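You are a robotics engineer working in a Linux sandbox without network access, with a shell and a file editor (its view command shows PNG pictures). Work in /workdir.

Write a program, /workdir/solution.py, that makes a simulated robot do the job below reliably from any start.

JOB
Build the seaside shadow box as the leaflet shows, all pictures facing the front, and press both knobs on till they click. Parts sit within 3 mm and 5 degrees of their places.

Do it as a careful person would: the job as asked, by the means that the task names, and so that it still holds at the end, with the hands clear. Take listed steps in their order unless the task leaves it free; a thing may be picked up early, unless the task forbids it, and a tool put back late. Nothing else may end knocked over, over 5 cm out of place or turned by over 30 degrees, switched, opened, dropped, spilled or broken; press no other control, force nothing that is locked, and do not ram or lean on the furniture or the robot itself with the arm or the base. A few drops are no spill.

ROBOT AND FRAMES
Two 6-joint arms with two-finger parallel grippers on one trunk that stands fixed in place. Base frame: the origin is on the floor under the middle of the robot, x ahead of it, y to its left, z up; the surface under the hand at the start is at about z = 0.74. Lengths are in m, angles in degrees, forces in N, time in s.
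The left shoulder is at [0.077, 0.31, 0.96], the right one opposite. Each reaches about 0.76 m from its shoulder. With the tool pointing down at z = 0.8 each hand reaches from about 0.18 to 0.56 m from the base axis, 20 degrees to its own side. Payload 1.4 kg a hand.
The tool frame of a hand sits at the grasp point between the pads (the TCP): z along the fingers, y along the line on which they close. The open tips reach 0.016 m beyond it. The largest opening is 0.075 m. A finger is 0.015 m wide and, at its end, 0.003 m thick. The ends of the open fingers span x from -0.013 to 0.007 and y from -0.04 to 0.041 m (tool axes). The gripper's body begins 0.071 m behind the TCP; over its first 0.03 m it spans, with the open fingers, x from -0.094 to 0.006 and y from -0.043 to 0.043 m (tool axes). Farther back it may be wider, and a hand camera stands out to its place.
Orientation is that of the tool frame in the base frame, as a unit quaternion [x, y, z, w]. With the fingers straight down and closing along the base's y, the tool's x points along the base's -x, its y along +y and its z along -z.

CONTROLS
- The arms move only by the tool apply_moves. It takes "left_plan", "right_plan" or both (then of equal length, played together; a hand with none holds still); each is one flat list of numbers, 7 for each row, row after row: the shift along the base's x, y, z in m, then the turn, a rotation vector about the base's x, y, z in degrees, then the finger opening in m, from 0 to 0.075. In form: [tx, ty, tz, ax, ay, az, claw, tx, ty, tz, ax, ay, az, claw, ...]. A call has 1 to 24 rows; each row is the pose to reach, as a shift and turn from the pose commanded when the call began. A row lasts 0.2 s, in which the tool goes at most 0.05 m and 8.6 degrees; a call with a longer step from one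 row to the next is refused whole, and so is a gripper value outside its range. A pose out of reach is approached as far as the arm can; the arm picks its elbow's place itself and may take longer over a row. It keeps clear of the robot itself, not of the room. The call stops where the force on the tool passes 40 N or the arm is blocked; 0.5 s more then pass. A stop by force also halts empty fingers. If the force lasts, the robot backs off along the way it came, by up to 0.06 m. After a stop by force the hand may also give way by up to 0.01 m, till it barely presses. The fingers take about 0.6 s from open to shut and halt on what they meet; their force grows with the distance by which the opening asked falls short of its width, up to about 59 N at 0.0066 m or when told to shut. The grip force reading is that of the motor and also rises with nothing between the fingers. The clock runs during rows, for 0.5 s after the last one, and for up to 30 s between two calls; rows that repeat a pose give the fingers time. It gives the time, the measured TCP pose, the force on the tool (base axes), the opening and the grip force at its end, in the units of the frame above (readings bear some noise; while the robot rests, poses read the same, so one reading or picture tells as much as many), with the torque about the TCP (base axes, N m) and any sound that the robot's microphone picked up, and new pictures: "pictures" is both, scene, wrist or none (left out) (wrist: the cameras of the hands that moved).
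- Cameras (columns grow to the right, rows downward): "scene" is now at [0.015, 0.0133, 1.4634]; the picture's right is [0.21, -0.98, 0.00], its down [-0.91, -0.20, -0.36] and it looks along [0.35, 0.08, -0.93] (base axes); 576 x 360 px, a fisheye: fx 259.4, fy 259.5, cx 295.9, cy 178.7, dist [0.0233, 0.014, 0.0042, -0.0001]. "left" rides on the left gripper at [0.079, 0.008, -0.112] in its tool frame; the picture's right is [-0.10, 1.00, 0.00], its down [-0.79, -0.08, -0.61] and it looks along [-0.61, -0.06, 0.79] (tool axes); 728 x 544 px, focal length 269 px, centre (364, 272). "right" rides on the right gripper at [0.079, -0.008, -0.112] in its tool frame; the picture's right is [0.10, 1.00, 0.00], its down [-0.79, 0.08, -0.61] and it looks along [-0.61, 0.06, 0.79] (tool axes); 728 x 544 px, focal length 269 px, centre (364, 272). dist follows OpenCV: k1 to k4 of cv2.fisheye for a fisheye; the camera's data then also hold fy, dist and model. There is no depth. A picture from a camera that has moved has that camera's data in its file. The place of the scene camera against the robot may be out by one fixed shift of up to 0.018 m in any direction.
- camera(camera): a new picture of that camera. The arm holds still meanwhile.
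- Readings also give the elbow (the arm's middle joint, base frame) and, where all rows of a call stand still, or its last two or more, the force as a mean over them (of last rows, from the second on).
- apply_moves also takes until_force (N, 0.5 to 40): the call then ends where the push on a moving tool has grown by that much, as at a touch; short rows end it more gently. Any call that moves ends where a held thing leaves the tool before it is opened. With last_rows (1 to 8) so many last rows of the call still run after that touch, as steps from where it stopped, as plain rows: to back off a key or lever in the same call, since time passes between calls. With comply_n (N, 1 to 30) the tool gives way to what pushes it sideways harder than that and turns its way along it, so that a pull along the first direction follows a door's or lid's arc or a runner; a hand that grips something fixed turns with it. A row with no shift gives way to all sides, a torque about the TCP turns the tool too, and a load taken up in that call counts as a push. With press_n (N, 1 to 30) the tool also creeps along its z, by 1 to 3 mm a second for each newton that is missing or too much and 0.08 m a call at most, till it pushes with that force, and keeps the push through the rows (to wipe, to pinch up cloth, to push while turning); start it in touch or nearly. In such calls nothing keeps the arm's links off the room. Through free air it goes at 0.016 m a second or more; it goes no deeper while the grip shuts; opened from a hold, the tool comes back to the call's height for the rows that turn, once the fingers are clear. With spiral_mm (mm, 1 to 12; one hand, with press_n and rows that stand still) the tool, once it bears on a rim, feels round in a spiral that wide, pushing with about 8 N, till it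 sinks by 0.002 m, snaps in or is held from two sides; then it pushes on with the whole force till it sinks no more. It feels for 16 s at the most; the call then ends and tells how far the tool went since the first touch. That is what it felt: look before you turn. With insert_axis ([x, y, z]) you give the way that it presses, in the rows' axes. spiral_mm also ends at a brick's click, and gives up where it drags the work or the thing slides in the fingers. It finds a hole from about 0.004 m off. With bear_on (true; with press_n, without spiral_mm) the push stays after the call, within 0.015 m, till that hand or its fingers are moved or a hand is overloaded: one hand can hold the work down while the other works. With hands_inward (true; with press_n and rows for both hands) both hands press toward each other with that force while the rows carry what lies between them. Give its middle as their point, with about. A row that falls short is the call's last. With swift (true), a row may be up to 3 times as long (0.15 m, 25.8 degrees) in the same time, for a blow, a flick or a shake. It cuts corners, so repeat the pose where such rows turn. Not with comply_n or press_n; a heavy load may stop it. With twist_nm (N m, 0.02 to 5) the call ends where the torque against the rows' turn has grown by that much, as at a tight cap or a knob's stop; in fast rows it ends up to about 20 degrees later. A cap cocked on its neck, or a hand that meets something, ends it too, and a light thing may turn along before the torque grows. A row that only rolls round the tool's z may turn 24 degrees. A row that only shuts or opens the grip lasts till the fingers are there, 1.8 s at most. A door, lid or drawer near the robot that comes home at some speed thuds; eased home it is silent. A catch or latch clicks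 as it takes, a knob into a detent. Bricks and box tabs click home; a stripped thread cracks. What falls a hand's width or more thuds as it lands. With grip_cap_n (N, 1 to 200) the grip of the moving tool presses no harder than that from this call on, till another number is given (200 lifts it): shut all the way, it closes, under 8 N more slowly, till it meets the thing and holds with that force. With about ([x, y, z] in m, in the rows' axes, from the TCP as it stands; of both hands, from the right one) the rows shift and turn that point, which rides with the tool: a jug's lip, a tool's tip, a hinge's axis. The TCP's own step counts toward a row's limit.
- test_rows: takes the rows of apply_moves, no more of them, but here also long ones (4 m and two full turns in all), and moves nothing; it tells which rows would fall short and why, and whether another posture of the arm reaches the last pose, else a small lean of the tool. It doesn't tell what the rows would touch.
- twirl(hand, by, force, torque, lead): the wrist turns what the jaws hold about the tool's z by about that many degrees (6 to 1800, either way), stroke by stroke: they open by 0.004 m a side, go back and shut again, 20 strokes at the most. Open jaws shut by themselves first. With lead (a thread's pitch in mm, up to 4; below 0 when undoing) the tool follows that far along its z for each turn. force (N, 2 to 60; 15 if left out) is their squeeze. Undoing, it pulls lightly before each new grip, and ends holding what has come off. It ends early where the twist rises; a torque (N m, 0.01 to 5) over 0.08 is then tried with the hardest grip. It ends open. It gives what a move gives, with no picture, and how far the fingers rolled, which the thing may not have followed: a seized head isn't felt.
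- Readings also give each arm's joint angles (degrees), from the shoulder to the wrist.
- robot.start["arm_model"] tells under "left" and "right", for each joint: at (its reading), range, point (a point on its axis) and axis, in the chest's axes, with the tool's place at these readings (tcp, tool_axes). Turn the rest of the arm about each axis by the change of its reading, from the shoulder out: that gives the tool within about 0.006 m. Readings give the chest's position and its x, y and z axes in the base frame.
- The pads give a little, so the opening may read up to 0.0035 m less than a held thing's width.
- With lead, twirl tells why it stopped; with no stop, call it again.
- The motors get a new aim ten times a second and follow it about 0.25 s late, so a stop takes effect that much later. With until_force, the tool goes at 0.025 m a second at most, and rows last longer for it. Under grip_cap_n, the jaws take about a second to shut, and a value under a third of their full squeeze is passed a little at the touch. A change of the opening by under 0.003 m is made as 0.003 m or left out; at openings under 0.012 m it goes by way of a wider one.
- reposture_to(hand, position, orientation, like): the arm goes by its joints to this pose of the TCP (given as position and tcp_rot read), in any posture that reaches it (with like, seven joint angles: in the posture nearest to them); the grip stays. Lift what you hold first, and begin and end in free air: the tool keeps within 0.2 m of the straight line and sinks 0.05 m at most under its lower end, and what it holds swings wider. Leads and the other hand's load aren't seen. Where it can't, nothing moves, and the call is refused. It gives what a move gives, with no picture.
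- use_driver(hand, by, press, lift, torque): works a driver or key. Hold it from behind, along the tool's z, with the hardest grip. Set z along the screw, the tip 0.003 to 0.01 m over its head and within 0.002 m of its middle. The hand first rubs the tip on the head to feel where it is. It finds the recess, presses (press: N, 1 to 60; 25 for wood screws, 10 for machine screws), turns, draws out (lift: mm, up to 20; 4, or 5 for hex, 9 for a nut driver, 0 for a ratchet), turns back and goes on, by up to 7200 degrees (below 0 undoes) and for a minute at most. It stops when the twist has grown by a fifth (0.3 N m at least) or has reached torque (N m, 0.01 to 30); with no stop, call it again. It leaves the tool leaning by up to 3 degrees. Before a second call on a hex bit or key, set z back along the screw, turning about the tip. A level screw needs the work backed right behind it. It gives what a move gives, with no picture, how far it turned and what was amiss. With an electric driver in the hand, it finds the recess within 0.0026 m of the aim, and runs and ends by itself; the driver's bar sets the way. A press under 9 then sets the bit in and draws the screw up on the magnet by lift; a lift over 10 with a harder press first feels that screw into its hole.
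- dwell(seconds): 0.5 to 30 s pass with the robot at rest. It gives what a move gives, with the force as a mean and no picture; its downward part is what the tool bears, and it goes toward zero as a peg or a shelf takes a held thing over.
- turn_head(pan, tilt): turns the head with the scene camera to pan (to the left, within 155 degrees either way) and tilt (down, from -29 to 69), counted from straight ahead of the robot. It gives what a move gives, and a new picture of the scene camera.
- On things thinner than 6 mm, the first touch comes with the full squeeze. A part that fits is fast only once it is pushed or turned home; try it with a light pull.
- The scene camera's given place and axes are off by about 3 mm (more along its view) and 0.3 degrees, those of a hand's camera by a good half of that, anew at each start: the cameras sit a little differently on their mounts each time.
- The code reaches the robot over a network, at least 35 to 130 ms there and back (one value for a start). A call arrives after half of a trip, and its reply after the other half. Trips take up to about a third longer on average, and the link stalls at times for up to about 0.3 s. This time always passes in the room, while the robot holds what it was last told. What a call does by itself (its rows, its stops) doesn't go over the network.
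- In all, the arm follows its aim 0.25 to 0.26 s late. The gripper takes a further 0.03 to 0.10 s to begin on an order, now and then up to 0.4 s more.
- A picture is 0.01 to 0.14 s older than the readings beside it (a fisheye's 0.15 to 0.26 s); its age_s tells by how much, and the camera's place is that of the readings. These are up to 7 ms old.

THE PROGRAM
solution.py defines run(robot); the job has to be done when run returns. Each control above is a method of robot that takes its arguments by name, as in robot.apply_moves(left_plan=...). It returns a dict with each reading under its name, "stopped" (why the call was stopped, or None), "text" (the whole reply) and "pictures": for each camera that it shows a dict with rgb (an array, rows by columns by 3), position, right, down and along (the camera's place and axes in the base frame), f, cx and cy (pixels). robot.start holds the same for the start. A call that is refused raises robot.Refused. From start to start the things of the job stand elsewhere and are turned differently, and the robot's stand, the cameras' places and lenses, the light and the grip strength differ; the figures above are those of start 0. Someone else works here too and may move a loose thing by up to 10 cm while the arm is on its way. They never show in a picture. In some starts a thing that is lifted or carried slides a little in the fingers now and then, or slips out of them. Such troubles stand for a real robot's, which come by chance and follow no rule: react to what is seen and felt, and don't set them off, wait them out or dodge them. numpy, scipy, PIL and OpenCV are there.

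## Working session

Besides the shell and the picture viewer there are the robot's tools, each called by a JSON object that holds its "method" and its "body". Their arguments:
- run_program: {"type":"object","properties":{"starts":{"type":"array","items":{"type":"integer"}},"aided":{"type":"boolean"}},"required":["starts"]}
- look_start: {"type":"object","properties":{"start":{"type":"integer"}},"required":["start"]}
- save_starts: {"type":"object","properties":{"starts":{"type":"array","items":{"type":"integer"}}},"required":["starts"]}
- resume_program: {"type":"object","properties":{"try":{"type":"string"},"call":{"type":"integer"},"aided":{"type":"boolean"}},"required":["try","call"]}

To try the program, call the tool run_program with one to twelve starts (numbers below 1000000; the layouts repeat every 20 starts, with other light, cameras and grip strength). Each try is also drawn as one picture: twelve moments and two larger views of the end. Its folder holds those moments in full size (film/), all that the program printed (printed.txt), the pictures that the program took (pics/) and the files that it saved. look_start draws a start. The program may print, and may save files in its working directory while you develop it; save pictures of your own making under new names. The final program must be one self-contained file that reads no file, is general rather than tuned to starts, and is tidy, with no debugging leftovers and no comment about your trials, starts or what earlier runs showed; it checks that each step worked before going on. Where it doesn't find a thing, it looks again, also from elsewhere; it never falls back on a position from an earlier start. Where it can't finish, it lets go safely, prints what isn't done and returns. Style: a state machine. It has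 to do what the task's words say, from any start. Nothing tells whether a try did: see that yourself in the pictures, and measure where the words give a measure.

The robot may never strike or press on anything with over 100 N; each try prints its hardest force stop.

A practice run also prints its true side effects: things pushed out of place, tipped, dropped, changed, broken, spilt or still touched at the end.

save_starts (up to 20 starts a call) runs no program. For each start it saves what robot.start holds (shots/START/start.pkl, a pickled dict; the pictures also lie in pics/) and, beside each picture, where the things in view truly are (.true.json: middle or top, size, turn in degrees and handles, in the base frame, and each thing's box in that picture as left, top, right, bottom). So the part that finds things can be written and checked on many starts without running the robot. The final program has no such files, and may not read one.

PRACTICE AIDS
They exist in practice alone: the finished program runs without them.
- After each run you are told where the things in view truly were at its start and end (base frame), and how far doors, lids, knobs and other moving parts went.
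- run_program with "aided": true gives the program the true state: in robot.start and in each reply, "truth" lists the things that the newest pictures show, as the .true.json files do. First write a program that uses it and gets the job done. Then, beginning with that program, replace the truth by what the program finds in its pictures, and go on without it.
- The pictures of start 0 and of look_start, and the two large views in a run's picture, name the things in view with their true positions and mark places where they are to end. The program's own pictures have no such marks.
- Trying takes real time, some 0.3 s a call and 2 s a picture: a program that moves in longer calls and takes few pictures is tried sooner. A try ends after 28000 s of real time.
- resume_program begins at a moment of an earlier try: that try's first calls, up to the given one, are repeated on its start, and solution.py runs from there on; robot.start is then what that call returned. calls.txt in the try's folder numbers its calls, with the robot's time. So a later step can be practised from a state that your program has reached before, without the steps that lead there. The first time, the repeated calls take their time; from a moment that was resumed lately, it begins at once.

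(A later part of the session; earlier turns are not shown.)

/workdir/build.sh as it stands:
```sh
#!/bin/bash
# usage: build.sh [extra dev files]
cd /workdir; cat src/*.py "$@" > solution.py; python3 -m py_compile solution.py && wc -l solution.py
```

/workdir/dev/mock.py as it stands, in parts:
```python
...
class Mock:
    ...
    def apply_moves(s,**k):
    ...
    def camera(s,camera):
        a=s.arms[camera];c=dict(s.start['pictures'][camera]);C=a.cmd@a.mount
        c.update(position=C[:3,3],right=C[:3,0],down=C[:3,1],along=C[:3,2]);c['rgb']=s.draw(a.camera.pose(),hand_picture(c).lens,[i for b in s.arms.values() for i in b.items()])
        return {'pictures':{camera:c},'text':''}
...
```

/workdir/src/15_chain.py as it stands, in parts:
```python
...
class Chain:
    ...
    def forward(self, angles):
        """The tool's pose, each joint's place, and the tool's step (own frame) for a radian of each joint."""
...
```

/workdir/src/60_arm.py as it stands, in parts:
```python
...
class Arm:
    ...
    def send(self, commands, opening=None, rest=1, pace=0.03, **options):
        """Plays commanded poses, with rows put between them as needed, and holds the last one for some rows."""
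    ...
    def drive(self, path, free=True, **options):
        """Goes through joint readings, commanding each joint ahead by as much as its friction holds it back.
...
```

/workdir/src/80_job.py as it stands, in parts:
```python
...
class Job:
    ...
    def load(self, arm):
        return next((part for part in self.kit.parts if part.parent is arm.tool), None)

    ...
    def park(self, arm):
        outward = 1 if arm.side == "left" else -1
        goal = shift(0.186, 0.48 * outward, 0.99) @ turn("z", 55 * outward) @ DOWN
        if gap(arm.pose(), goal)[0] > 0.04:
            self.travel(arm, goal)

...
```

View /workdir/v/a.png

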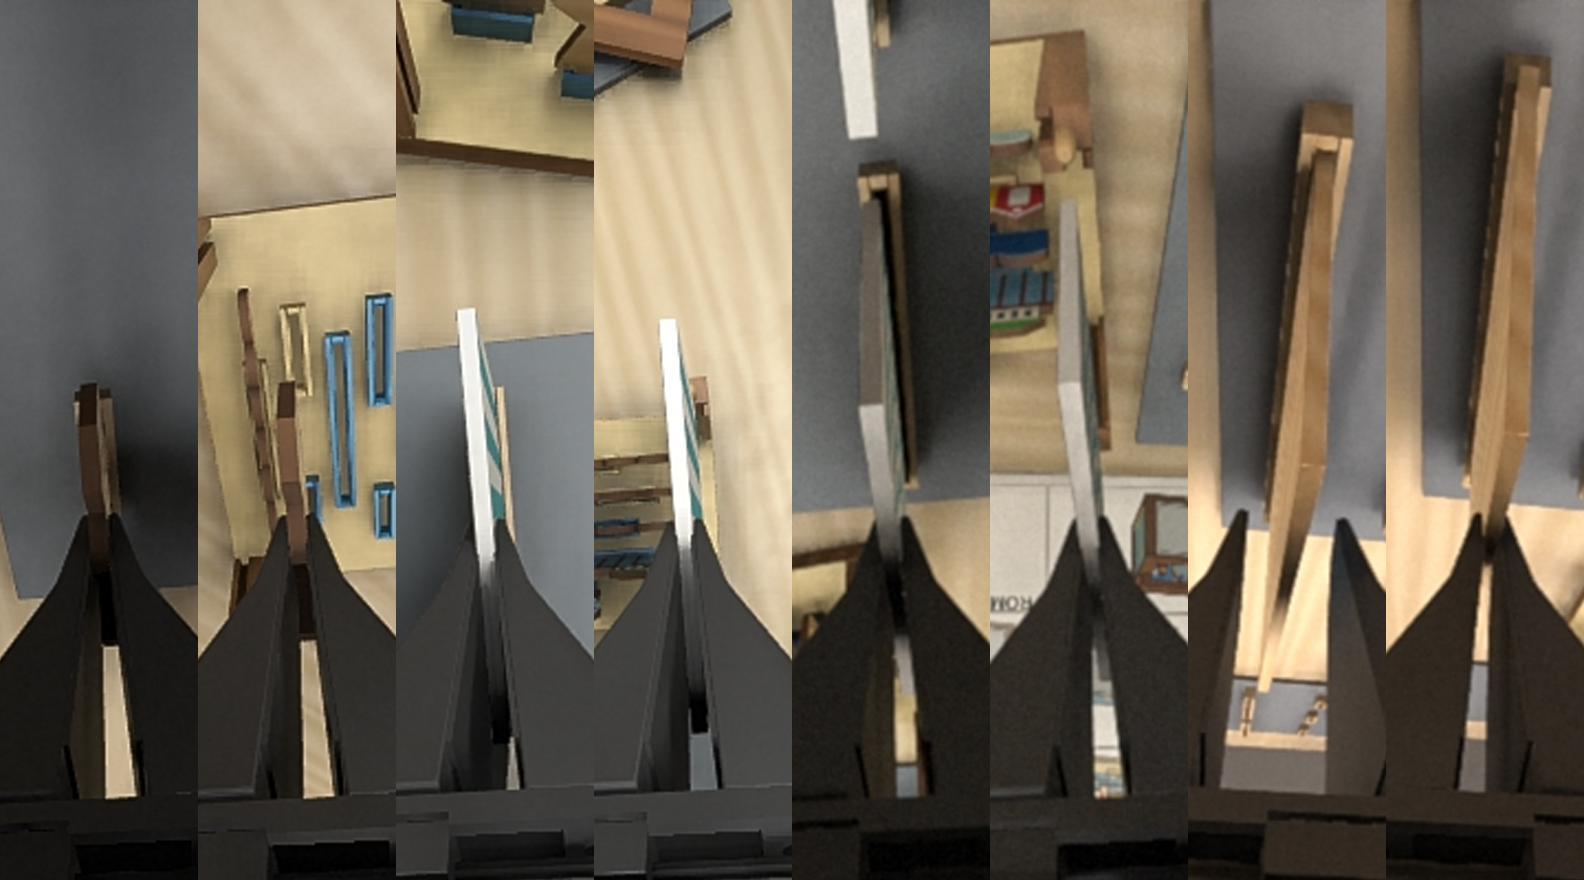

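```bash
cd /workdir && show(){ awk -v a=$2 -v b=$3 '$1>=a && $1<=b' runs/013_start$1/log.txt | cut -c1-${4:-200}; }; show 5 412 502 | grep -v "settle\|glide\|travel" | sed 's/BAD.*//'; echo; show 0 590 603
```

```text
 413  842   look#86 top frame 500:0.80 d1.6 (-0.1 0.1 -0.2)(0.3 0.1 0.0) err(3 -1 0) y0.2 t8/8 
 413  842 STATE carry top frame in hand (0.4 -0.1 0.1)(-0.3 -0.2 -0.0)
 416  858   look#87 box 494:0.74 d3.5 (-0.5 -1.7 1.1)(-0.5 0.2 -0.0) err(1 0 0) y0.0 t0/0 | top frame 500:0.92 d0.6 (-0.0 -0.0 -0.1)(-0.0 0.0 -0.0) err(0 1 -0) y0.1 t1/1 
 416  858 STATE insert top frame 
 419  862   look#88 box 494:0.77 d1.0 (0.2 0.4 -0.0)(0.1 0.0 -0.2) err(1 -0 0) y0.0 t0/0 | top frame 500:0.94 d0.5 (-0.0 -0.0 -0.1)(-0.0 0.0 -0.0) err(0 0 -1) y0.1 t0/0 
 423  868    down (-0.7 0.3 10.6)(-0.1 0.7 0.1) F(-1.2 -0.8 -1.2) T(-0.01 0.03 -0.01)
 424  870    down (1.0 -0.2 8.1)(-0.2 0.2 0.1) F(1.0 0.0 1.0) T(-0.04 0.01 -0.03)
 425  872    down (0.4 -0.3 4.5)(-0.1 0.6 -0.0) F(-1.3 -0.2 0.3) T(0.01 0.02 -0.02)
 426  874    down (0.2 -0.1 1.0)(-0.1 0.4 -0.0) F(-1.8 -1.4 -0.1) T(0.13 -0.01 0.02)
 427  876    down (0.9 -0.1 0.3)(0.0 0.3 0.1) F(-4.0 -3.0 0.6) T(0.18 0.00 0.02)
 428  878   look#89 box 500:0.77 d2.6 (-0.0 0.1 -0.1)(0.1 -0.0 -0.0) err(1 -0 1) y-0.0 t0/0 | top frame 500:0.93 d1.4 (0.0 0.0 -0.1)(0.1 -0.0 -0.0) err(1 -0 -1) y0.0 t0/0 
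 428  878   lower True (0.8 0.2 0.4)(0.2 0.4 0.1)
 428  878 STATE release top frame 
 429  880   jaws 23.1 (0.6 -0.3 1.9)(-0.1 0.2 -0.0) F(-2.3 -2.0 -0.1) T(0.02 -0.01 0.01)
 431  883   look#90 box 500:0.80 d2.2 (0.3 0.0 0.8)(-0.1 0.1 -0.0) err(1 -0 1) y-0.0 t0/0 | top frame 500:0.91 d4.9 (0.1 -0.1 0.9)(0.6 0.2 0.1) err(1 -1 0) y0.0 t1/0 
 431  883 STATE pick front knob x0 lean0 yaw-150
 434  892   look#91 front knob 143:1.00 d2.7 (-1.9 -1.8 -1.1)(-0.8 0.4 0.0) err(5 -1 -1) y84.0 t0/0 
 436  895   look#92 front knob 166:1.00 d1.2 (-0.2 0.3 -0.0)(-0.2 0.1 0.1) err(5 -0 -1) y84.0 t0/0 
 443  902   jaws 16.8 (-0.1 0.0 -0.1)(0.1 0.1 -0.1) F(-1.0 -0.1 0.2) T(0.00 0.01 0.02)
 445  905   look#93 front knob 91:1.00 d1.2 (-0.3 -0.2 0.0)(-0.3 -0.0 0.0) err(4 -0 -0) y84.0 t0/0 
 445  905 STATE carry front knob in hand (0.4 0.1 -0.1)(0.2 -0.4 -0.1)
 448  922   look#94 box 500:0.74 d3.4 (-4.5 -2.9 1.2)(-0.7 0.7 0.0) err(1 -1 0) y-0.1 t0/0 | front knob 90:0.68 d0.6 (-0.0 -0.0 -0.1)(-0.0 -0.0 0.0) err(-0 -0 -1) y84.1 t1/1 
 448  922 STATE insert front knob 
 451  927   look#95 box 500:0.70 d1.0 (0.3 0.2 -0.3)(-0.0 -0.0 -0.1) err(1 -0 0) y-0.0 t0/0 | front knob 93:0.66 d0.5 (-0.1 -0.0 -0.0)(-0.0 0.1 -0.0) err(-0 -0 -1) y84.0 t0/0 
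 455  934    down (0.3 -1.4 8.0)(0.6 0.4 -0.3) F(-0.8 0.1 0.1) T(0.01 0.02 0.01)
 456  936    down (0.3 -1.5 6.6)(0.6 0.4 -0.5) F(-0.7 -0.9 1.5) T(0.01 0.01 0.00)
 457  938    down (0.6 -1.4 6.4)(0.6 0.4 -0.5) F(-1.5 0.0 2.2) T(0.00 0.00 0.06)
 458  940    down (0.0 -0.4 2.0)(1.1 0.7 -0.6) F(-1.0 -1.1 0.8) T(0.01 0.03 -0.01)
 459  942    down (0.2 -1.4 1.1)(-0.7 -0.1 0.0) F(1.3 3.4 1.5) T(0.00 0.03 -0.01)
 460  945    down (0.5 -1.2 0.6)(-0.3 0.2 0.4) F(-1.0 -1.7 2.3) T(0.01 0.00 -0.04)
 461  946   look#96 box 500:0.70 d2.3 (-0.8 -0.8 -0.0)(-0.2 0.1 0.1) err(1 0 0) y0.0 t0/0 | front knob 92:0.81 d0.8 (0.1 0.0 -0.2)(-0.2 -0.0 -0.1) err(-0 0 -1) y84.2 t1/0 
 461  946   lower True (-0.0 -0.2 0.6)(-0.5 0.3 0.1)
 461  946 STATE press front knob 
 462  950   push 8 (-0.7 0.0 -1.5) h-0.9 F(-1.6 -2.0 7.4) T(0.02 -0.08 -0.01)
 463  953    TEXT ['heard: snap']
 463  953   push 16 (-1.5 0.4 -2.4) h-3.3 F(-0.6 -1.0 15.9) T(0.03 -0.08 0.03)
 464  957   push 24 (-1.6 -0.7 -2.6) h-5.9 F(-0.9 -1.6 24.1) T(0.03 -0.11 0.02)
 465  960   push 32 (-1.4 -0.7 -5.6) h-11.5 F(-1.2 -1.7 30.7) T(0.03 -0.17 0.01)
 466  969   push 1 (4.2 1.5 10.5) h-1.0 F(-1.0 -1.4 3.4) T(0.06 -0.02 0.00)
 466  969 STATE release front knob 
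 467  972   jaws 26.9 (-0.7 1.0 4.0)(-0.7 -0.2 -0.0) F(-1.3 -2.5 2.7) T(0.00 0.00 0.01)
 469  974   look#97 box 500:0.75 d2.4 (0.1 -1.3 0.8)(-0.1 0.1 0.1) err(0 -0 0) y-0.0 t0/0 | front knob 143:0.90 d3.1 (0.9 1.1 0.3)(-0.7 0.8 -0.1) err(-1 -0 -1) y83.7 t1/0 
 469  974 STATE pick back knob x0 lean0 yaw-150
 472  981   look#98 back knob 142:1.00 d3.0 (-3.5 -2.1 -0.7)(-0.8 0.7 -0.2) err(3 -2 -1) y33.0 t0/0 
 475  985   look#99 back knob 166:1.00 d1.3 (-0.1 0.5 -0.1)(-0.1 0.1 0.2) err(3 -2 -1) y33.0 t0/0 
 477  987   jaws 16.8 (-0.6 0.1 -0.0)(0.1 0.0 0.0) F(-0.4 -0.1 0.7) T(0.01 0.00 0.02)
 479  989   look#100 back knob 89:1.00 d0.9 (0.2 0.1 0.2)(-0.3 0.1 0.1) err(3 -2 0) y32.0 t0/0 
 479  989 STATE carry back knob in hand (-0.5 0.1 0.1)(0.3 0.3 -0.1)
 482 1002   look#101 box 500:0.87 d4.0 (-2.5 -4.1 0.7)(-0.7 0.5 0.1) err(0 -0 0) y-0.0 t0/0 | back knob 89:1.00 d0.6 (0.2 0.1 -0.1)(-0.1 -0.1 -0.0) err(1 -1 -0) y31.9 t1/1 
 482 1002 STATE insert back knob 
 484 1006   look#102 box 500:0.91 d1.1 (-0.1 0.0 -0.0)(-0.0 0.0 -0.0) err(0 -1 0) y-0.0 t0/0 | back knob 90:1.00 d0.5 (0.0 0.0 -0.0)(-0.0 0.1 -0.2) err(1 -0 -1) y31.7 t0/1 
 488 1011    down (0.6 1.3 8.8)(-0.7 -0.2 0.1) F(-3.3 -0.9 -0.4) T(0.02 -0.05 -0.03)
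 489 1013    down (-0.4 0.2 4.8)(-1.3 -0.4 -0.2) F(-0.7 -0.6 -0.3) T(0.01 -0.01 0.01)
 490 1015    down (-0.6 0.5 1.7)(0.1 0.3 0.5) F(4.0 0.9 0.5) T(-0.01 0.03 -0.05)
 491 1018    down (-0.5 0.7 0.8)(-0.0 0.1 -0.5) F(-1.5 -1.2 2.5) T(-0.02 0.01 0.06)
 492 1019   look#103 box 500:0.88 d2.8 (-0.1 0.1 -0.4)(-0.0 -0.1 -0.0) err(1 -0 0) y-0.1 t0/0 | back knob 88:1.00 d0.7 (0.1 0.1 -0.1)(-0.0 -0.1 -0.1) err(2 -1 -0) y32.4 t0/1 
 492 1019   lower True (0.4 0.2 1.1)(-0.1 -0.0 -0.5)
 492 1019 STATE press back knob 
 493 1023   push 8 (0.6 -0.2 -1.1) h0.0 F(1.1 0.3 11.2) T(-0.08 -0.02 0.00)
 494 1026    TEXT ['heard: snap']
 494 1026   push 16 (-0.6 -0.1 -1.7) h-1.7 F(-0.2 -0.0 16.9) T(0.00 -0.02 0.03)
 495 1029   push 24 (-2.0 -0.7 -2.1) h-3.8 F(-0.2 -0.3 24.6) T(0.01 0.02 0.00)
 496 1033   push 32 (-1.0 -0.9 -4.0) h-7.8 F(0.5 0.2 31.5) T(-0.01 -0.01 0.00)
 497 1040   push 1 (3.4 2.1 7.2) h-0.6 F(-0.8 -0.6 4.3) T(-0.02 0.03 0.02)
 497 1040 STATE release back knob 
 498 1043   jaws 26.7 (-0.6 -3.5 4.4)(0.7 -0.4 -0.0) F(-0.9 -0.4 2.7) T(0.02 -0.04 0.02)
 500 1046   look#104 box 500:0.90 d3.0 (-0.3 -1.0 0.8)(-0.1 0.1 -0.0) err(0 -0 0) y-0.1 t0/0 | back knob 147:1.00 d3.2 (-0.3 -0.5 0.7)(-0.2 -0.1 -0.2) err(1 -1 -0) y32.8 t0/0 
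 500 1046 STATE finish  
 502 1049 END todo []

 591 1109   settle 8 (0.2 -1.5 -2.2)(-0.0 -0.2 -0.4) -> (0.1 -1.4 0.5)(-0.3 0.7 -2.3)
 592 1111    down (0.3 -1.3 9.4)(0.2 -0.7 0.3) F(-0.3 -0.5 1.1) T(-0.02 0.00 0.03)
 593 1113    down (0.1 -0.2 5.4)(0.7 -0.6 0.3) F(0.4 -0.6 1.1) T(-0.02 0.01 0.02)
 594 1115    down (-0.2 -0.4 2.4)(0.9 -0.4 1.5) F(0.7 0.9 1.0) T(-0.06 -0.02 -0.02)
 595 1118    down (0.8 -0.5 2.1)(0.4 -0.3 -0.3) F(-1.2 -0.5 1.0) T(0.04 0.03 0.02)
 596 1120    down (0.5 -0.6 2.0)(0.7 -0.3 1.0) F(-1.0 -0.8 2.9) T(0.01 0.01 0.01)
 597 1122    down (0.1 -0.8 1.7)(0.7 -0.3 -0.2) F(-3.0 -2.1 2.8) T(0.04 -0.02 0.04)
 598 1124   look#116 box 500:0.60 d2.6 (-0.3 -0.4 0.3)(0.1 0.1 -0.0) err(2 11 0) y2.2 t0/0 | back knob 84:0.69 d0.8 (0.0 0.0 -0.1)(0.1 0.1 -0.0) err(-1 12 0) y-64.9 t1/0 BAD:lighthouse 72:0.15
 598 1124   lower True (-0.7 -0.4 1.7)(0.6 -0.1 -0.2)
 598 1124 STATE press back knob 
 599 1129   push 8 (-1.3 1.0 -1.2) h0.5 F(0.1 1.3 10.8) T(0.04 -0.06 0.01)
 600 1134    TEXT ['heard: snap']
 600 1134   push 16 (-0.9 -0.1 -1.6) h-1.1 F(-0.9 -0.2 17.4) T(0.01 -0.16 0.04)
 601 1138   push 24 (-1.3 -1.4 -2.3) h-3.4 F(-1.6 -0.9 24.3) T(0.09 -0.23 0.05)
 602 1142    TEXT ['stopped in row 7 (right hand): the arm was blocked; the commanded pose is now the measured one']
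 602 1142 TROUBLE the right arm was stopped: stopped in row 7 (right hand): the arm was blocked; the commanded pose is now the measured one
 602 1142 RECOVER after press back knob
 603 1146   glide (-3.1 -4.2 14.3)(-1.5 1.8 0.1) w16.8 F(-2.7 -2.6 -4.4) T(0.22 -0.07 0.01)
 603 1146 STATE carry back knob in hand (-1.0 -0.2 0.5)(-0.5 0.2 0.1)
```

View /workdir/runs/013_start5/film.png

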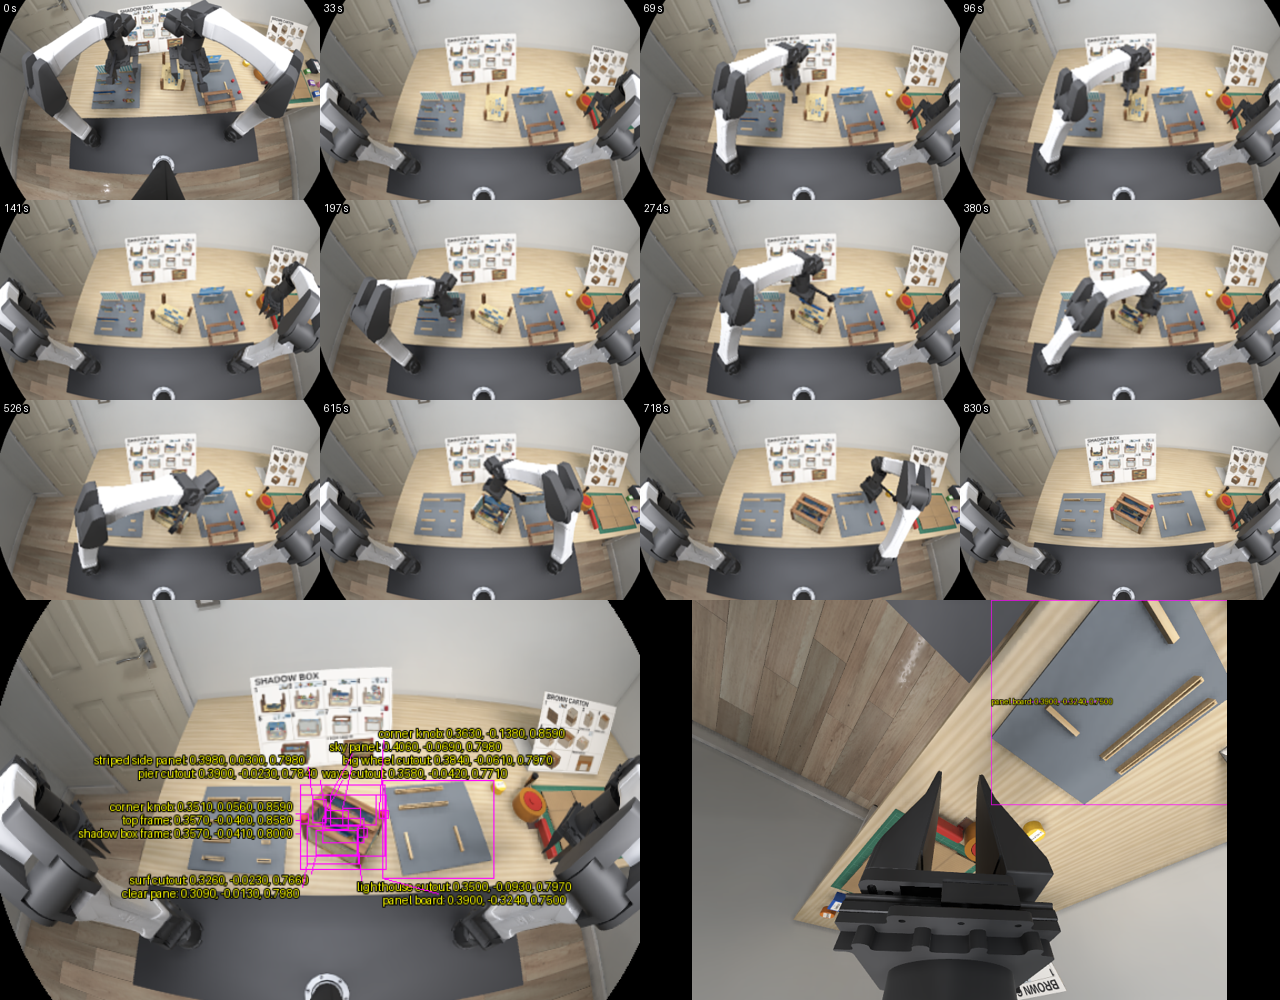

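```bash
cd /workdir && sed -n 36,42p runs/013_start0/calls.txt | cut -c1-150; awk '$1>=318 && $1<=342' runs/013_start7/log.txt | cut -c1-220| sed 's/BAD.*//'
cp solution.py /tmp/sol_013.py
cat > solution.py <<'E'
import numpy as np
def run(robot):
    def show(r,tag):
        t=[l for l in r["text"].split("\n") if not l.startswith(("right","chest","head","left_tcp","left_joint","left_elbow","left joints","left_grip","taken"))]
        print(tag," | ".join(t)[:700])
    def truth():
        r=robot.camera(camera="left");print([(t["name"][:5],t["centre"],t["yaw"],t["tilt"]) for t in r["truth"] if t["name"] in("shadow box frame","surf cutout")])
    truth()
    show(robot.apply_moves(left_plan=[0.002,0.002,0,0,0,0,0]*2),"off")
    truth()
    show(robot.apply_moves(left_plan=[0,0,0,0,0,0,0]*2,press_n=12,spiral_mm=4,insert_axis=[0,0,-1]),"spiral")
    truth()
    show(robot.dwell(seconds=1),"dwell")
E
```

```text
36 84.4 s apply_moves
37 84.5 s camera
38 85.8 s apply_moves
39 86.9 s apply_moves
40 87.9 s apply_moves
41 88.9 s apply_moves
42 90.0 s apply_moves
 318  637   look#66 cutout board 500:0.98 d1.6 (0.6 -0.8 -0.6)(-0.1 -0.0 -0.1) err(16 -6 -1) y-1.0 t0/0 | right side panel 500:0.76 d1.4 (0.8 -0.7 -0.9)(-0.1 -0.0 -0.1) err(16 -7 -1) y-0.9 t0/0 
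 318  637   settle 0 (-0.1 0.5 -1.1)(-0.2 0.3 -0.1) -> (-0.1 0.5 -1.1)(-0.2 0.3 -0.1)
 319  638   jaws 3.0 (-1.6 -0.3 0.5)(-0.0 0.1 -0.2) F(-0.1 0.0 1.4) T(-0.05 -0.03 -0.03)
 320  641   glide (-0.5 1.3 0.3)(-0.0 -0.0 -0.1) w3.0 F(0.7 -0.4 -1.7) T(-0.02 -0.05 0.04)
 321  642   look#67 cutout board 500:0.99 d2.4 (-0.8 0.1 -0.0)(0.0 0.1 0.1) err(16 -5 -1) y-0.8 t0/0 | right side panel 443:0.93 d1.3 (0.2 -0.2 0.1)(-0.2 -0.1 0.0) err(17 -7 -1) y-0.7 t0/0 
 321  642 STATE carry right side panel in hand (1.9 -0.0 0.4)(-0.1 0.3 0.0)
 323  654   travel left (0.392 -0.002 0.971) (-0.1 -0.5 1.3)(-0.3 0.3 0.2) q (42 37 58 74 91 -1) off (0.3 0.1 -0.0 -3.8 -1.4 -1.3) w3.0
 324  655   look#68 box 500:0.91 d3.5 (-1.9 -0.4 0.9)(-0.1 0.4 -0.2) err(12 -6 0) y-1.1 t0/0 | right side panel 450:0.91 d0.7 (-0.1 0.0 -0.1)(0.0 0.0 -0.0) err(12 -5 -1) y-1.2 t1/1 
 324  655 STATE insert right side panel 
 325  657   settle 1 (-0.5 -2.1 -2.4)(-0.7 0.2 0.2) -> (0.1 -0.5 -1.1)(-0.3 -0.0 -0.3)
 326  659   glide (0.6 0.2 -0.6)(0.0 -0.2 0.0) w3.0 F(2.3 -2.2 1.4) T(0.06 0.03 0.00)
 327  660   settle 1 (1.0 0.2 -2.6)(0.0 -0.2 0.0) -> (0.3 0.5 1.6)(-0.2 -0.4 0.3)
 328  661   look#69 box 500:0.93 d1.4 (0.5 -0.0 -0.2)(0.1 -0.0 0.1) err(12 -6 0) y-1.1 t0/0 | right side panel 440:0.92 d0.6 (-0.1 0.0 -0.1)(0.0 -0.0 0.0) err(11 -5 -1) y-0.5 t0/0 
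 328  661   settle 0 (-0.5 0.3 0.8)(-0.1 -0.2 0.4) -> (-0.5 0.3 0.8)(-0.1 -0.2 0.4)
 329  662    down (-2.7 0.3 90.6)(-0.2 -0.1 -0.1) F(0.1 -0.5 0.7) T(-0.01 0.01 -0.01)
 330  663    down (-2.7 0.9 90.6)(-0.3 -0.1 -0.2) F(1.5 -1.1 2.6) T(0.00 -0.06 0.01)
 331  665    down (-2.8 0.6 90.6)(-0.3 -0.2 -0.2) F(-2.3 2.5 2.1) T(-0.08 -0.05 0.00)
 332  666    down (-2.9 0.3 90.5)(-0.3 -0.2 -0.2) F(-2.5 2.2 2.9) T(-0.14 -0.05 -0.01)
 333  667   look#70 box 500:0.92 d1.8 (0.6 0.3 -0.4)(0.1 -0.1 -0.0) err(12 -5 0) y-1.1 t0/0 | right side panel 448:0.93 d1.3 (0.3 0.1 -0.2)(0.1 -0.4 0.0) err(11 -5 -1) y-0.2 t0/0 
 333  667   lower False (-2.8 -0.0 90.2)(-0.2 -0.5 -0.1)
 334  669   glide (2.9 0.4 1.6)(0.1 -0.2 -0.1) w3.0 F(1.7 -0.3 -0.2) T(0.00 -0.02 -0.01)
 335  670   glide (2.8 0.2 -0.1)(-0.1 -0.4 0.0) w3.0 F(-2.4 2.1 -1.4) T(0.00 0.01 0.04)
 336  672   settle 1 (3.3 0.0 -2.1)(-0.1 -0.4 0.0) -> (-0.0 0.7 0.5)(0.1 -0.1 -0.1)
 337  673   look#71 box 500:0.89 d0.9 (0.0 -0.3 0.3)(-0.0 0.1 0.1) err(12 -5 0) y-1.1 t0/0 | right side panel 437:0.95 d0.7 (-0.1 -0.0 -0.2)(-0.0 -0.1 0.0) err(11 -5 -1) y-0.2 t0/1 
 337  673   settle 0 (-0.1 0.1 -0.0)(-0.1 -0.1 0.1) -> (-0.1 0.1 -0.0)(-0.1 -0.1 0.1)
 338  674    down (-1.0 0.6 90.0)(-0.0 -0.4 0.0) F(-2.2 1.8 1.2) T(-0.03 -0.04 0.01)
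 339  675    down (-1.1 0.7 90.0)(-0.1 -0.4 -0.4) F(-1.4 2.5 2.1) T(-0.07 -0.03 0.04)
 340  676    down (-1.4 0.9 89.8)(-0.1 -0.1 -0.2) F(0.7 -1.3 4.9) T(-0.11 -0.03 0.02)
 341  678    down (-1.5 1.0 88.9)(-0.2 0.4 -0.1) F(0.9 -1.3 5.4) T(-0.11 -0.07 0.01)
 342  679   look#72 box 500:0.93 d1.9 (-0.2 -0.3 -0.1)(-0.0 -0.0 -0.1) err(12 -6 0) y-1.1 t0/0 | right side panel 443:0.94 d1.4 (0.2 0.0 -0.2)(0.0 -0.3 0.0) err(12 -5 -1) y-0.3 t0/1 
 342  679   lower False (-1.3 0.2 89.0)(-0.2 0.2 -0.2)
```

{"method": "resume_program", "body": {"try": "013_start0", "call": 39, "aided": true}}

```text
start 0: the program ran to its end; ended at 109 s after 6 calls; force stops 0; side effects: sb surf is still touched; picture: runs/014_start0/film.png
truly, at the start (base frame, m): shadow box frame middle [0.357, -0.117, 0.8], turned 119.0 degrees; surf cutout middle [0.278, 0.306, 0.76], turned -92.0 degrees; beach hut cutout middle [0.274, 0.159, 0.77], turned -92.0 degrees; boat cutout middle [0.329, 0.157, 0.778], turned -92.0 degrees; wave cutout middle [0.333, 0.304, 0.765], turned -92.0 degrees; pier cutout middle [0.394, 0.315, 0.778], turned -92.0 degrees; lighthouse cutout middle [0.389, 0.145, 0.791], turned -92.0 degrees; big wheel cutout middle [0.391, 0.225, 0.791], turned -92.0 degrees; striped side panel middle [0.468, 0.304, 0.792], turned -92.0 degrees; striped side panel middle [0.465, 0.172, 0.792], turned -92.0 degrees; sky panel middle [0.501, -0.369, 0.792], turned -91.0 degrees; clear pane middle [0.446, -0.368, 0.792], turned -91.0 degrees; top frame middle [0.303, -0.344, 0.77], turned 141.0 degrees; corner knob middle [0.301, -0.481, 0.756], turned 65.0 degrees; corner knob middle [0.463, -0.497, 0.756], turned 167.0 degrees; cutout board middle [0.382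, 0.241, 0.75], turned -92.0 degrees
truly, at the end (base frame, m): shadow box frame middle [0.358, -0.118, 0.8], turned 119.0 degrees; surf cutout middle [0.39, -0.1, 0.766], turned 119.0 degrees; beach hut cutout middle [0.274, 0.159, 0.77], turned -92.0 degrees; wave cutout middle [0.333, 0.304, 0.765], turned -92.0 degrees; pier cutout middle [0.394, 0.315, 0.778], turned -92.0 degrees; striped side panel middle [0.468, 0.304, 0.792], turned -92.0 degrees; sky panel middle [0.501, -0.369, 0.792], turned -91.0 degrees; clear pane middle [0.446, -0.368, 0.792], turned -91.0 degrees; top frame middle [0.303, -0.344, 0.77], turned 141.0 degrees; corner knob middle [0.301, -0.481, 0.756], turned 65.0 degrees; corner knob middle [0.463, -0.497, 0.756], turned 167.0 degrees; shadow box leaflet middle [0.659, -0.145, 0.873], turned -93.0 degrees; panel board middle [0.385, -0.396, 0.75], turned -91.0 degrees; cutout board middle [0.382, 0.241, 0.75], turned -92.0 degrees; red tape gun middle [0.399, -0.728, 0.769], turned 0.0 degrees; eyelet tin middle [0.515, -0.625, 0.755], turned -84.0 degrees
[('shado', [0.357, -0.117, 0.8], 119.0, 0), ('surf ', [0.388, -0.101, 0.776], 119.0, 2)]
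off time: 88.1 | left_position: [0.3755, -0.0945, 0.7998] | left_contact_force: [0.7, -0.4, -0.6] | left_wrist_torque: [0.04, 0.0, 0.06] | left_width: 0.0032
[('shado', [0.357, -0.117, 0.8], 119.0, 0), ('surf ', [0.389, -0.101, 0.776], 119.0, 2)]
spiral time: 107.1 | left_position: [0.3738, -0.0961, 0.7876] | left_contact_force: [-0.3, 0.9, 9.3] | left_mean force: [-1.46, 2.15, 9.04] | left_wrist_torque: [0.22, 0.06, -0.05] | left_width: 0.0032 | the left tool went since the first touch: [-0.0002, -0.0007, -0.0011]
[('shado', [0.358, -0.117, 0.8], 119.0, 0), ('surf ', [0.39, -0.1, 0.766], 119.0, 0)]
dwell time: 109.1 | left_position: [0.3739, -0.0962, 0.7877] | left_contact_force: [0.5, 1.6, 8.9] | left_mean force: [-0.36, 0.81, 8.82] | left_wrist_torque: [0.21, 0.07, -0.01] | left_width: 0.0032
```

```bash
cd /workdir && cat > solution.py <<'E'
import numpy as np
def run(robot):
    def show(r,tag):
        t=[l for l in r["text"].split("\n") if not l.startswith(("right","chest","head","left_tcp","left_joint","left_elbow","left joints","left_grip","taken"))]
        print(tag," | ".join(t)[:700])
    def truth():
        r=robot.camera(camera="left");print([(t["name"][:5],t["centre"],t["yaw"],t["tilt"]) for t in r["truth"] if t["name"] in("shadow box frame","striped side panel")])
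    truth()
    for k in range(2):
        show(robot.apply_moves(left_plan=[0,0,0,0,0,0,0]*2,press_n=10,spiral_mm=4,insert_axis=[0,0,-1]),"spiral")
        truth()
E
```

```text
(no output)
```

{"method": "resume_program", "body": {"try": "013_start7", "call": 329, "aided": true}}

```text
start 7: the program ran to its end; ended at 567 s after 5 calls; force stops 0; side effects: sb side0 is still touched; picture: runs/015_start7/film.png
truly, at the start (base frame, m): shadow box frame middle [0.385, -0.056, 0.8], turned 139.0 degrees; surf cutout middle [0.233, 0.314, 0.76], turned -87.0 degrees; beach hut cutout middle [0.24, 0.167, 0.77], turned -87.0 degrees; boat cutout middle [0.295, 0.17, 0.778], turned -87.0 degrees; wave cutout middle [0.288, 0.317, 0.765], turned -87.0 degrees; pier cutout middle [0.347, 0.332, 0.778], turned -87.0 degrees; lighthouse cutout middle [0.355, 0.163, 0.791], turned -87.0 degrees; big wheel cutout middle [0.351, 0.243, 0.791], turned -87.0 degrees; striped side panel middle [0.422, 0.327, 0.792], turned -87.0 degrees; striped side panel middle [0.429, 0.195, 0.792], turned -87.0 degrees; sky panel middle [0.433, -0.336, 0.792], turned -83.0 degrees; clear pane middle [0.379, -0.343, 0.792], turned -83.0 degrees; top frame middle [0.238, -0.275, 0.761], turned 172.0 degrees; corner knob middle [0.277, -0.491, 0.756], turned -63.0 degrees; corner knob middle [0.315, -0.487, 0.756], turned -83.0 degrees; cutout board middle [0.341, 0.257, 0.75], turned -87.0 degrees
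truly, at the end (base frame, m): shadow box frame middle [0.342, -0.072, 0.816], turned 46.0 degrees; surf cutout middle [0.358, -0.088, 0.772], turned 46.0 degrees; beach hut cutout middle [0.323, -0.105, 0.787], turned 46.0 degrees; boat cutout middle [0.377, -0.054, 0.795], turned 46.0 degrees; wave cutout middle [0.335, -0.066, 0.789], turned 46.0 degrees; pier cutout middle [0.305, -0.081, 0.806], turned 46.0 degrees; lighthouse cutout middle [0.362, -0.025, 0.819], turned 46.0 degrees; big wheel cutout middle [0.321, -0.047, 0.824], turned 46.0 degrees; striped side panel middle [0.419, -0.032, 0.878], turned 137.0 degrees; striped side panel middle [0.285, -0.132, 0.814], turned -44.0 degrees; sky panel middle [0.433, -0.336, 0.792], turned -83.0 degrees; clear pane middle [0.379, -0.343, 0.792], turned -83.0 degrees; top frame middle [0.238, -0.275, 0.761], turned 172.0 degrees; corner knob middle [0.277, -0.491, 0.756], turned -63.0 degrees; corner knob middle [0.315, -0.487, 0.756], turned -83.0 degrees; shadow box leaflet middle [0.617, -0.035, 0.873], turned -88.0 degrees
[('shado', [0.324, -0.056, 0.8], 47.0, 0), ('strip', [0.384, 0.001, 0.889], 136.0, 0), ('strip', [0.268, -0.116, 0.798], -44.0, 0)]
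spiral time: 560.6 | left_position: [0.3926, 0.0032, 0.927] | left_contact_force: [-0.9, -0.1, 0.6] | left_mean force: [-0.3, 0.27, 6.79] | left_wrist_torque: [-0.03, -0.02, 0.0] | left_width: 0.003 | the left tool went since the first touch: [0.0072, -0.0069, -0.0034] | stopped in row 2 (left hand): it sank and bears again, or is held from two sides; the commanded pose is now the measured one
[('shado', [0.324, -0.056, 0.8], 47.0, 0), ('strip', [0.394, -0.009, 0.886], 137.0, 6), ('strip', [0.268, -0.116, 0.798], -44.0, 0)]
spiral time: 566.6 | left_position: [0.4138, -0.0169, 0.916] | left_contact_force: [0.1, 0.1, 1.6] | left_mean force: [-0.08, 0.07, 6.41] | left_wrist_torque: [-0.08, -0.01, 0.0] | left_width: 0.003 | the left tool went since the first touch: [0.0204, -0.0192, -0.009] | stopped in row 2 (left hand): it sank and bears again, or is held from two sides; the commanded pose is now the measured one
[('shado', [0.342, -0.072, 0.816], 46.0, 19), ('strip', [0.419, -0.032, 0.878], 137.0, 14), ('strip', [0.285, -0.132, 0.814], -44.0, 19)]
```

```bash
cd /workdir && cat > dev/exp2.py <<'E'


import pickle
def run(robot):
    job = Job(robot); rng = np.random.default_rng(1); out = []
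    right, arm = job.arms["right"], job.arms["left"]
    job.park(right)
    arm.drive(list(np.linspace(arm.joints.angles, [45, 45, 52, 75, 86, 0], 20)))
    base = np.array([45, 45, 52, 75, 86, 0.0])
    def fw(q): return arm.chain.forward(q)[0]
    for mode in ("plain", "d8x2", "d12x1", "d10x2", "ramp"):
        for k in range(9):
            goal = base + rng.normal(0, 0.4, 6); q0 = arm.joints.angles
            if mode == "plain": arm.drive([goal])
            elif mode == "ramp": arm.drive(list(np.linspace(q0, goal, 9)[1:]))
            else:
                n, r = map(int, mode[1:].split("x")); top = 2.2 if n >= 10 else 1.7
                amps = np.linspace(top, 0.5, n) * (-1) ** np.arange(n)
                arm.send([fw(goal + arm.sag + a * arm.FRICTION) for a in amps for _ in range(r)] + [fw(goal + arm.sag)])
            out.append((mode, goal, q0, arm.joints.angles, arm.sag.copy(), (fw(arm.joints.angles) - fw(goal))[:3, 3]))
    pickle.dump(out, open("exp.pkl", "wb"))
    for mode in dict.fromkeys(o[0] for o in out):
        e = np.array([o[3] - o[1] for o in out if o[0] == mode])[1:]; p = np.array([o[5] for o in out if o[0] == mode])[1:] * 1000
        print(mode, "mean", e.mean(0).round(2), "sd", e.std(0).round(2), p.mean(0).round(1), p.std(0).round(1))
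E
./build.sh dev/exp2.py
```

```text
2005 solution.py
```

{"method": "run_program", "body": {"starts": [0,3], "aided": true}}

```text
start 0: the program ran to its end; ended at 161 s after 49 calls; force stops 0; side effects: none; picture: runs/016_start0/film.png
truly, at the start (base frame, m): shadow box frame middle [0.357, -0.117, 0.8], turned 119.0 degrees; surf cutout middle [0.278, 0.306, 0.76], turned -92.0 degrees; beach hut cutout middle [0.274, 0.159, 0.77], turned -92.0 degrees; boat cutout middle [0.329, 0.157, 0.778], turned -92.0 degrees; wave cutout middle [0.333, 0.304, 0.765], turned -92.0 degrees; pier cutout middle [0.394, 0.315, 0.778], turned -92.0 degrees; lighthouse cutout middle [0.389, 0.145, 0.791], turned -92.0 degrees; big wheel cutout middle [0.391, 0.225, 0.791], turned -92.0 degrees; striped side panel middle [0.468, 0.304, 0.792], turned -92.0 degrees; striped side panel middle [0.465, 0.172, 0.792], turned -92.0 degrees; sky panel middle [0.501, -0.369, 0.792], turned -91.0 degrees; clear pane middle [0.446, -0.368, 0.792], turned -91.0 degrees; top frame middle [0.303, -0.344, 0.77], turned 141.0 degrees; corner knob middle [0.301, -0.481, 0.756], turned 65.0 degrees; corner knob middle [0.463, -0.497, 0.756], turned 167.0 degrees; cutout board middle [0.382, 0.241, 0.75], turned -92.0 degrees
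truly, at the end (base frame, m): shadow box frame middle [0.357, -0.117, 0.8], turned 119.0 degrees; surf cutout middle [0.278, 0.306, 0.76], turned -92.0 degrees; beach hut cutout middle [0.274, 0.159, 0.77], turned -92.0 degrees; boat cutout middle [0.329, 0.157, 0.778], turned -92.0 degrees; wave cutout middle [0.333, 0.304, 0.765], turned -92.0 degrees; pier cutout middle [0.394, 0.315, 0.778], turned -92.0 degrees; lighthouse cutout middle [0.389, 0.145, 0.791], turned -92.0 degrees; big wheel cutout middle [0.391, 0.225, 0.791], turned -92.0 degrees; striped side panel middle [0.468, 0.304, 0.792], turned -92.0 degrees; striped side panel middle [0.465, 0.172, 0.792], turned -92.0 degrees; sky panel middle [0.501, -0.369, 0.792], turned -91.0 degrees; clear pane middle [0.446, -0.368, 0.792], turned -91.0 degrees; top frame middle [0.303, -0.344, 0.77], turned 141.0 degrees; corner knob middle [0.301, -0.481, 0.756], turned 65.0 degrees; corner knob middle [0.463, -0.497, 0.756], turned 167.0 degrees; cutout board middle [0.382, 0.241, 0.75], turned -92.0 degrees
plain mean [ 0.1   0.1  -0.01  0.07  0.08 -0.01] sd [0.06 0.17 0.46 0.31 0.12 0.14] [-0.6 -0.2 -0.7] [0.5 0.7 1.8]
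d8x2 mean [-0.22 -0.26  0.18 -0.23  0.01 -0.15] sd [0.06 0.13 0.41 0.3  0.1  0.14] [1.6 1.  1.1] [0.7 0.5 2. ]
d12x1 mean [-0.2  -0.25 -0.13 -0.13 -0.   -0.06] sd [0.09 0.28 0.46 0.24 0.1  0.11] [2.  0.4 2.4] [0.9 0.8 1.9]
d10x2 mean [-0.16 -0.21 -0.02 -0.1   0.05 -0.04] sd [0.06 0.29 0.55 0.32 0.07 0.07] [1.5 0.6 1.6] [0.6 0.8 2.2]
ramp mean [-0.06  0.02  0.09 -0.11  0.03 -0.  ] sd [0.11 0.24 0.3  0.22 0.15 0.11] [ 0.5  0.3 -0.6] [0.7 0.3 1.8]

start 3: the program ran to its end; ended at 154 s after 48 calls; force stops 0; side effects: none; picture: runs/016_start3/film.png
truly, at the start (base frame, m): shadow box frame middle [0.444, -0.122, 0.8], turned -64.0 degrees; surf cutout middle [0.292, 0.251, 0.76], turned -89.0 degrees; beach hut cutout middle [0.295, 0.104, 0.77], turned -89.0 degrees; boat cutout middle [0.35, 0.105, 0.778], turned -89.0 degrees; wave cutout middle [0.347, 0.252, 0.765], turned -89.0 degrees; pier cutout middle [0.407, 0.266, 0.778], turned -89.0 degrees; lighthouse cutout middle [0.41, 0.096, 0.791], turned -89.0 degrees; big wheel cutout middle [0.409, 0.176, 0.791], turned -89.0 degrees; striped side panel middle [0.482, 0.259, 0.792], turned -89.0 degrees; striped side panel middle [0.485, 0.127, 0.792], turned -89.0 degrees; sky panel middle [0.474, -0.415, 0.792], turned -92.0 degrees; clear pane middle [0.419, -0.413, 0.792], turned -92.0 degrees; top frame middle [0.26, -0.4, 0.768], turned -23.0 degrees; corner knob middle [0.297, -0.55, 0.756], turned 101.0 degrees; corner knob middle [0.349, -0.563, 0.756], turned 125.0 degrees; panel board middle [0.358, -0.441, 0.75], turned -92.0 degrees
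truly, at the end (base frame, m): shadow box frame middle [0.444, -0.122, 0.8], turned -64.0 degrees; surf cutout middle [0.292, 0.251, 0.76], turned -89.0 degrees; beach hut cutout middle [0.295, 0.104, 0.77], turned -89.0 degrees; boat cutout middle [0.35, 0.105, 0.778], turned -89.0 degrees; wave cutout middle [0.347, 0.252, 0.765], turned -89.0 degrees; pier cutout middle [0.407, 0.266, 0.778], turned -89.0 degrees; lighthouse cutout middle [0.41, 0.096, 0.791], turned -89.0 degrees; big wheel cutout middle [0.409, 0.176, 0.791], turned -89.0 degrees; striped side panel middle [0.482, 0.259, 0.792], turned -89.0 degrees; striped side panel middle [0.485, 0.127, 0.792], turned -89.0 degrees; sky panel middle [0.474, -0.415, 0.792], turned -92.0 degrees; clear pane middle [0.419, -0.413, 0.792], turned -92.0 degrees; top frame middle [0.26, -0.4, 0.768], turned -23.0 degrees; corner knob middle [0.297, -0.55, 0.756], turned 101.0 degrees; corner knob middle [0.349, -0.563, 0.756], turned 125.0 degrees; cutout board middle [0.398, 0.191, 0.75], turned -89.0 degrees
plain mean [-0.02  0.12 -0.06  0.04 -0.02  0.02] sd [0.11 0.37 0.53 0.43 0.14 0.15] [ 0.1  0.1 -0.6] [0.5 0.9 2.1]
d8x2 mean [ 0.08  0.17 -0.16  0.02  0.07 -0.01] sd [0.07 0.24 0.39 0.19 0.07 0.07] [ 0.  -0.6 -0.6] [0.8 0.7 1.6]
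d12x1 mean [ 0.05  0.31 -0.17  0.04  0.04  0.02] sd [0.06 0.22 0.55 0.37 0.09 0.1 ] [ 0.  -0.4 -1.6] [0.9 0.5 1.6]
d10x2 mean [ 0.06  0.22 -0.43  0.23  0.06  0.04] sd [0.07 0.15 0.3  0.31 0.1  0.05] [ 0.1 -0.6  0.2] [0.7 0.8 1.9]
ramp mean [ 0.02  0.01  0.11 -0.    0.02 -0.  ] sd [0.09 0.23 0.6  0.46 0.12 0.16] [-0.4  0.2 -0.5] [0.8 0.5 1.9]
```

```bash
cd /workdir && python3 - <<'E'
import pickle,numpy as np
np.set_printoptions(precision=2,suppress=True,linewidth=200)
base=np.array([45,45,52,75,86,0.])
for r in('0',):
    out=pickle.load(open(f'runs/016_start{r}/exp.pkl','rb'))
    for m,g,q0,q,sag,p in out:
        if m in('plain','d10x2','d8x2'):print(m,'goal',g-base,'move',g-q0,'err',q-g,p*1000)
E
```

```text
plain goal [ 0.14  0.33  0.13 -0.52  0.36  0.18] move [ 0.17  0.9  -0.76  0.15  0.61 -0.01] err [-0.03  0.32 -0.28  0.21 -0.21 -0.12] [-0.19 -0.17 -1.17]
plain goal [-0.21  0.23  0.15  0.12  0.01  0.22] move [-0.32 -0.42  0.3   0.43 -0.14  0.16] err [ 0.02 -0.08  0.87 -0.5   0.02 -0.06] [-0.81  0.74 -3.13]
plain goal [-0.29 -0.07 -0.19  0.24  0.02 -0.12] move [-0.1  -0.22 -1.21  0.63 -0.01 -0.27] err [0.12 0.23 0.16 0.14 0.24 0.14] [-1.19  0.65 -2.36]
plain goal [-0.31 -0.1   0.   -0.11  0.52  0.4 ] move [-0.14 -0.27  0.04 -0.49  0.26  0.38] err [ 0.08  0.28 -0.26  0.11  0.12 -0.2 ] [ 0.21 -0.34 -0.99]
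plain goal [-1.08 -0.76 -0.07 -0.17  0.09  0.09] move [-0.85 -0.93  0.19 -0.16 -0.55 -0.12] err [ 0.16  0.28 -0.15  0.19  0.23 -0.06] [-0.66 -0.09 -1.53]
plain goal [ 0.85 -0.44 -0.15  0.82  0.26  0.27] move [ 1.77  0.03  0.06  0.79 -0.06  0.24] err [ 0.   -0.1  -0.35  0.35 -0.13  0.18] [-0.5  -0.29  2.31]
plain goal [-0.21 -0.66  0.07  0.04 -0.49 -0.27] move [-1.06 -0.11  0.57 -1.12 -0.62 -0.72] err [ 0.2   0.25 -0.77  0.55  0.04 -0.11] [-0.72 -1.24  1.44]
plain goal [-0.03 -0.38 -0.04  0.04  0.01 -0.2 ] move [-0.02  0.03  0.67 -0.55  0.47  0.18] err [ 0.14 -0.09  0.05 -0.26  0.12  0.15] [ 0.07 -1.26  0.39]
plain goal [ 0.24  0.36  0.13 -0.33  0.29 -0.2 ] move [ 0.13  0.82  0.12 -0.11  0.16 -0.15] err [ 0.1   0.02  0.36 -0.05 -0.02 -0.14] [-1.41  0.32 -1.71]
d8x2 goal [ 0.35 -0.43  0.37 -0.01 -0.5  -0.13] move [ 0.01 -0.81 -0.13  0.37 -0.77  0.21] err [-0.08 -0.02 -0.97  0.48 -0.03 -0.08] [ 1.54 -0.66  4.31]
d8x2 goal [ 0.02  0.11 -0.39 -0.44  0.08 -0.19] move [-0.25  0.56  0.21 -0.92  0.61  0.02] err [-0.24 -0.12  0.02 -0.13 -0.12 -0.18] [1.6  0.81 0.82]
d8x2 goal [ 0.09  0.3  -0.66  0.1   0.49 -0.12] move [ 0.32  0.32 -0.29  0.67  0.53  0.24] err [-0.23 -0.21  0.84 -0.54 -0.11 -0.32] [ 0.71  1.7  -2.06]
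d8x2 goal [-0.32  0.3   0.1   0.36 -0.14 -0.59] move [-0.19  0.21 -0.08  0.8  -0.52 -0.16] err [-0.15 -0.5   0.03 -0.14 -0.01 -0.05] [1.37 0.3  3.55]
d8x2 goal [-0.04 -0.18  0.31  0.08 -0.65 -0.48] move [ 0.43  0.02  0.18 -0.14 -0.5   0.17] err [-0.17 -0.18  0.19 -0.3   0.01  0.03] [1.41 0.46 0.51]
d8x2 goal [ 0.35  0.27 -0.26 -0.    0.18  0.19] move [ 0.57  0.63 -0.76  0.22  0.83  0.64] err [-0.19 -0.17 -0.09  0.23  0.07 -0.17] [0.94 1.65 1.64]
d8x2 goal [ 0.35  0.1  -0.04 -0.1   0.42 -0.9 ] move [ 0.19 -0.    0.31 -0.33  0.18 -0.91] err [-0.36 -0.14  0.21 -0.28 -0.04 -0.28] [2.42 1.65 0.11]
d8x2 goal [-0.06  0.01 -0.57  0.13 -0.26  0.34] move [-0.05  0.05 -0.75  0.52 -0.64  1.53] err [-0.24 -0.33 -0.52  0.11  0.08 -0.3 ] [2.8  0.53 4.67]
d8x2 goal [-0.05  0.27  0.49  0.15 -0.35 -0.61] move [ 0.25  0.59  1.57 -0.09 -0.17 -0.66] err [-0.18 -0.39  0.73 -0.76  0.21  0.08] [ 1.84  0.89 -0.39]
d10x2 goal [-0.25  0.09  0.28  0.27  0.79  0.08] move [0.32 0.03 1.66 0.12 0.49 0.2 ] err [-0.28 -0.25 -0.68  0.05  0.   -0.07] [ 3.36 -0.16  4.71]
d10x2 goal [-0.24 -0.05 -0.03  0.04 -0.01  0.07] move [ 0.29  0.1   0.38 -0.27 -0.81  0.06] err [-0.17  0.04 -0.31  0.26  0.11 -0.04] [1.24 1.17 1.05]
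d10x2 goal [-0.67  0.33 -0.23 -0.47  0.26  0.53] move [-0.26  0.35  0.11 -0.78  0.16  0.5 ] err [-0.22 -0.2  -0.03 -0.19  0.15  0.01] [2.25 0.76 1.58]
d10x2 goal [ 0.2   0.06 -0.37  1.15  0.35 -0.46] move [ 1.08 -0.07 -0.11  1.81 -0.05 -0.99] err [-0.09 -0.31 -0.39  0.16 -0.02  0.03] [ 1.1  -0.18  3.94]
d10x2 goal [-0.31  0.03 -0.62  0.07 -0.18  0.49] move [-0.42  0.28  0.14 -1.24 -0.52  0.92] err [-0.12  0.25 -0.35  0.08  0.02 -0.04] [ 1.34  0.09 -0.37]
d10x2 goal [ 0.38 -1.08  0.02 -0.65  0.44  0.07] move [ 0.81 -1.37  0.99 -0.79  0.61 -0.38] err [-0.21 -0.66  1.27 -0.84 -0.03 -0.08] [ 0.58  1.76 -0.62]
d10x2 goal [ 0.22 -0.43  0.73  0.81 -0.43  0.15] move [ 0.05  1.31 -0.56  2.3  -0.84  0.17] err [-0.12 -0.3  -0.6   0.02  0.07 -0.06] [ 2.49 -0.8   4.67]
d10x2 goal [-0.27 -0.01 -0.51  0.75 -0.39 -0.12] move [-0.36  0.72 -0.64 -0.08 -0.03 -0.2 ] err [-0.26 -0.57  0.06 -0.08 -0.04 -0.18] [1.71 1.19 3.96]
d10x2 goal [ 0.2  -0.26 -0.1  -0.23 -0.05 -0.47] move [ 0.73  0.32  0.35 -0.89  0.37 -0.17] err [-0.1   0.06  0.19 -0.23  0.12  0.04] [ 0.96  0.57 -1.32]
```

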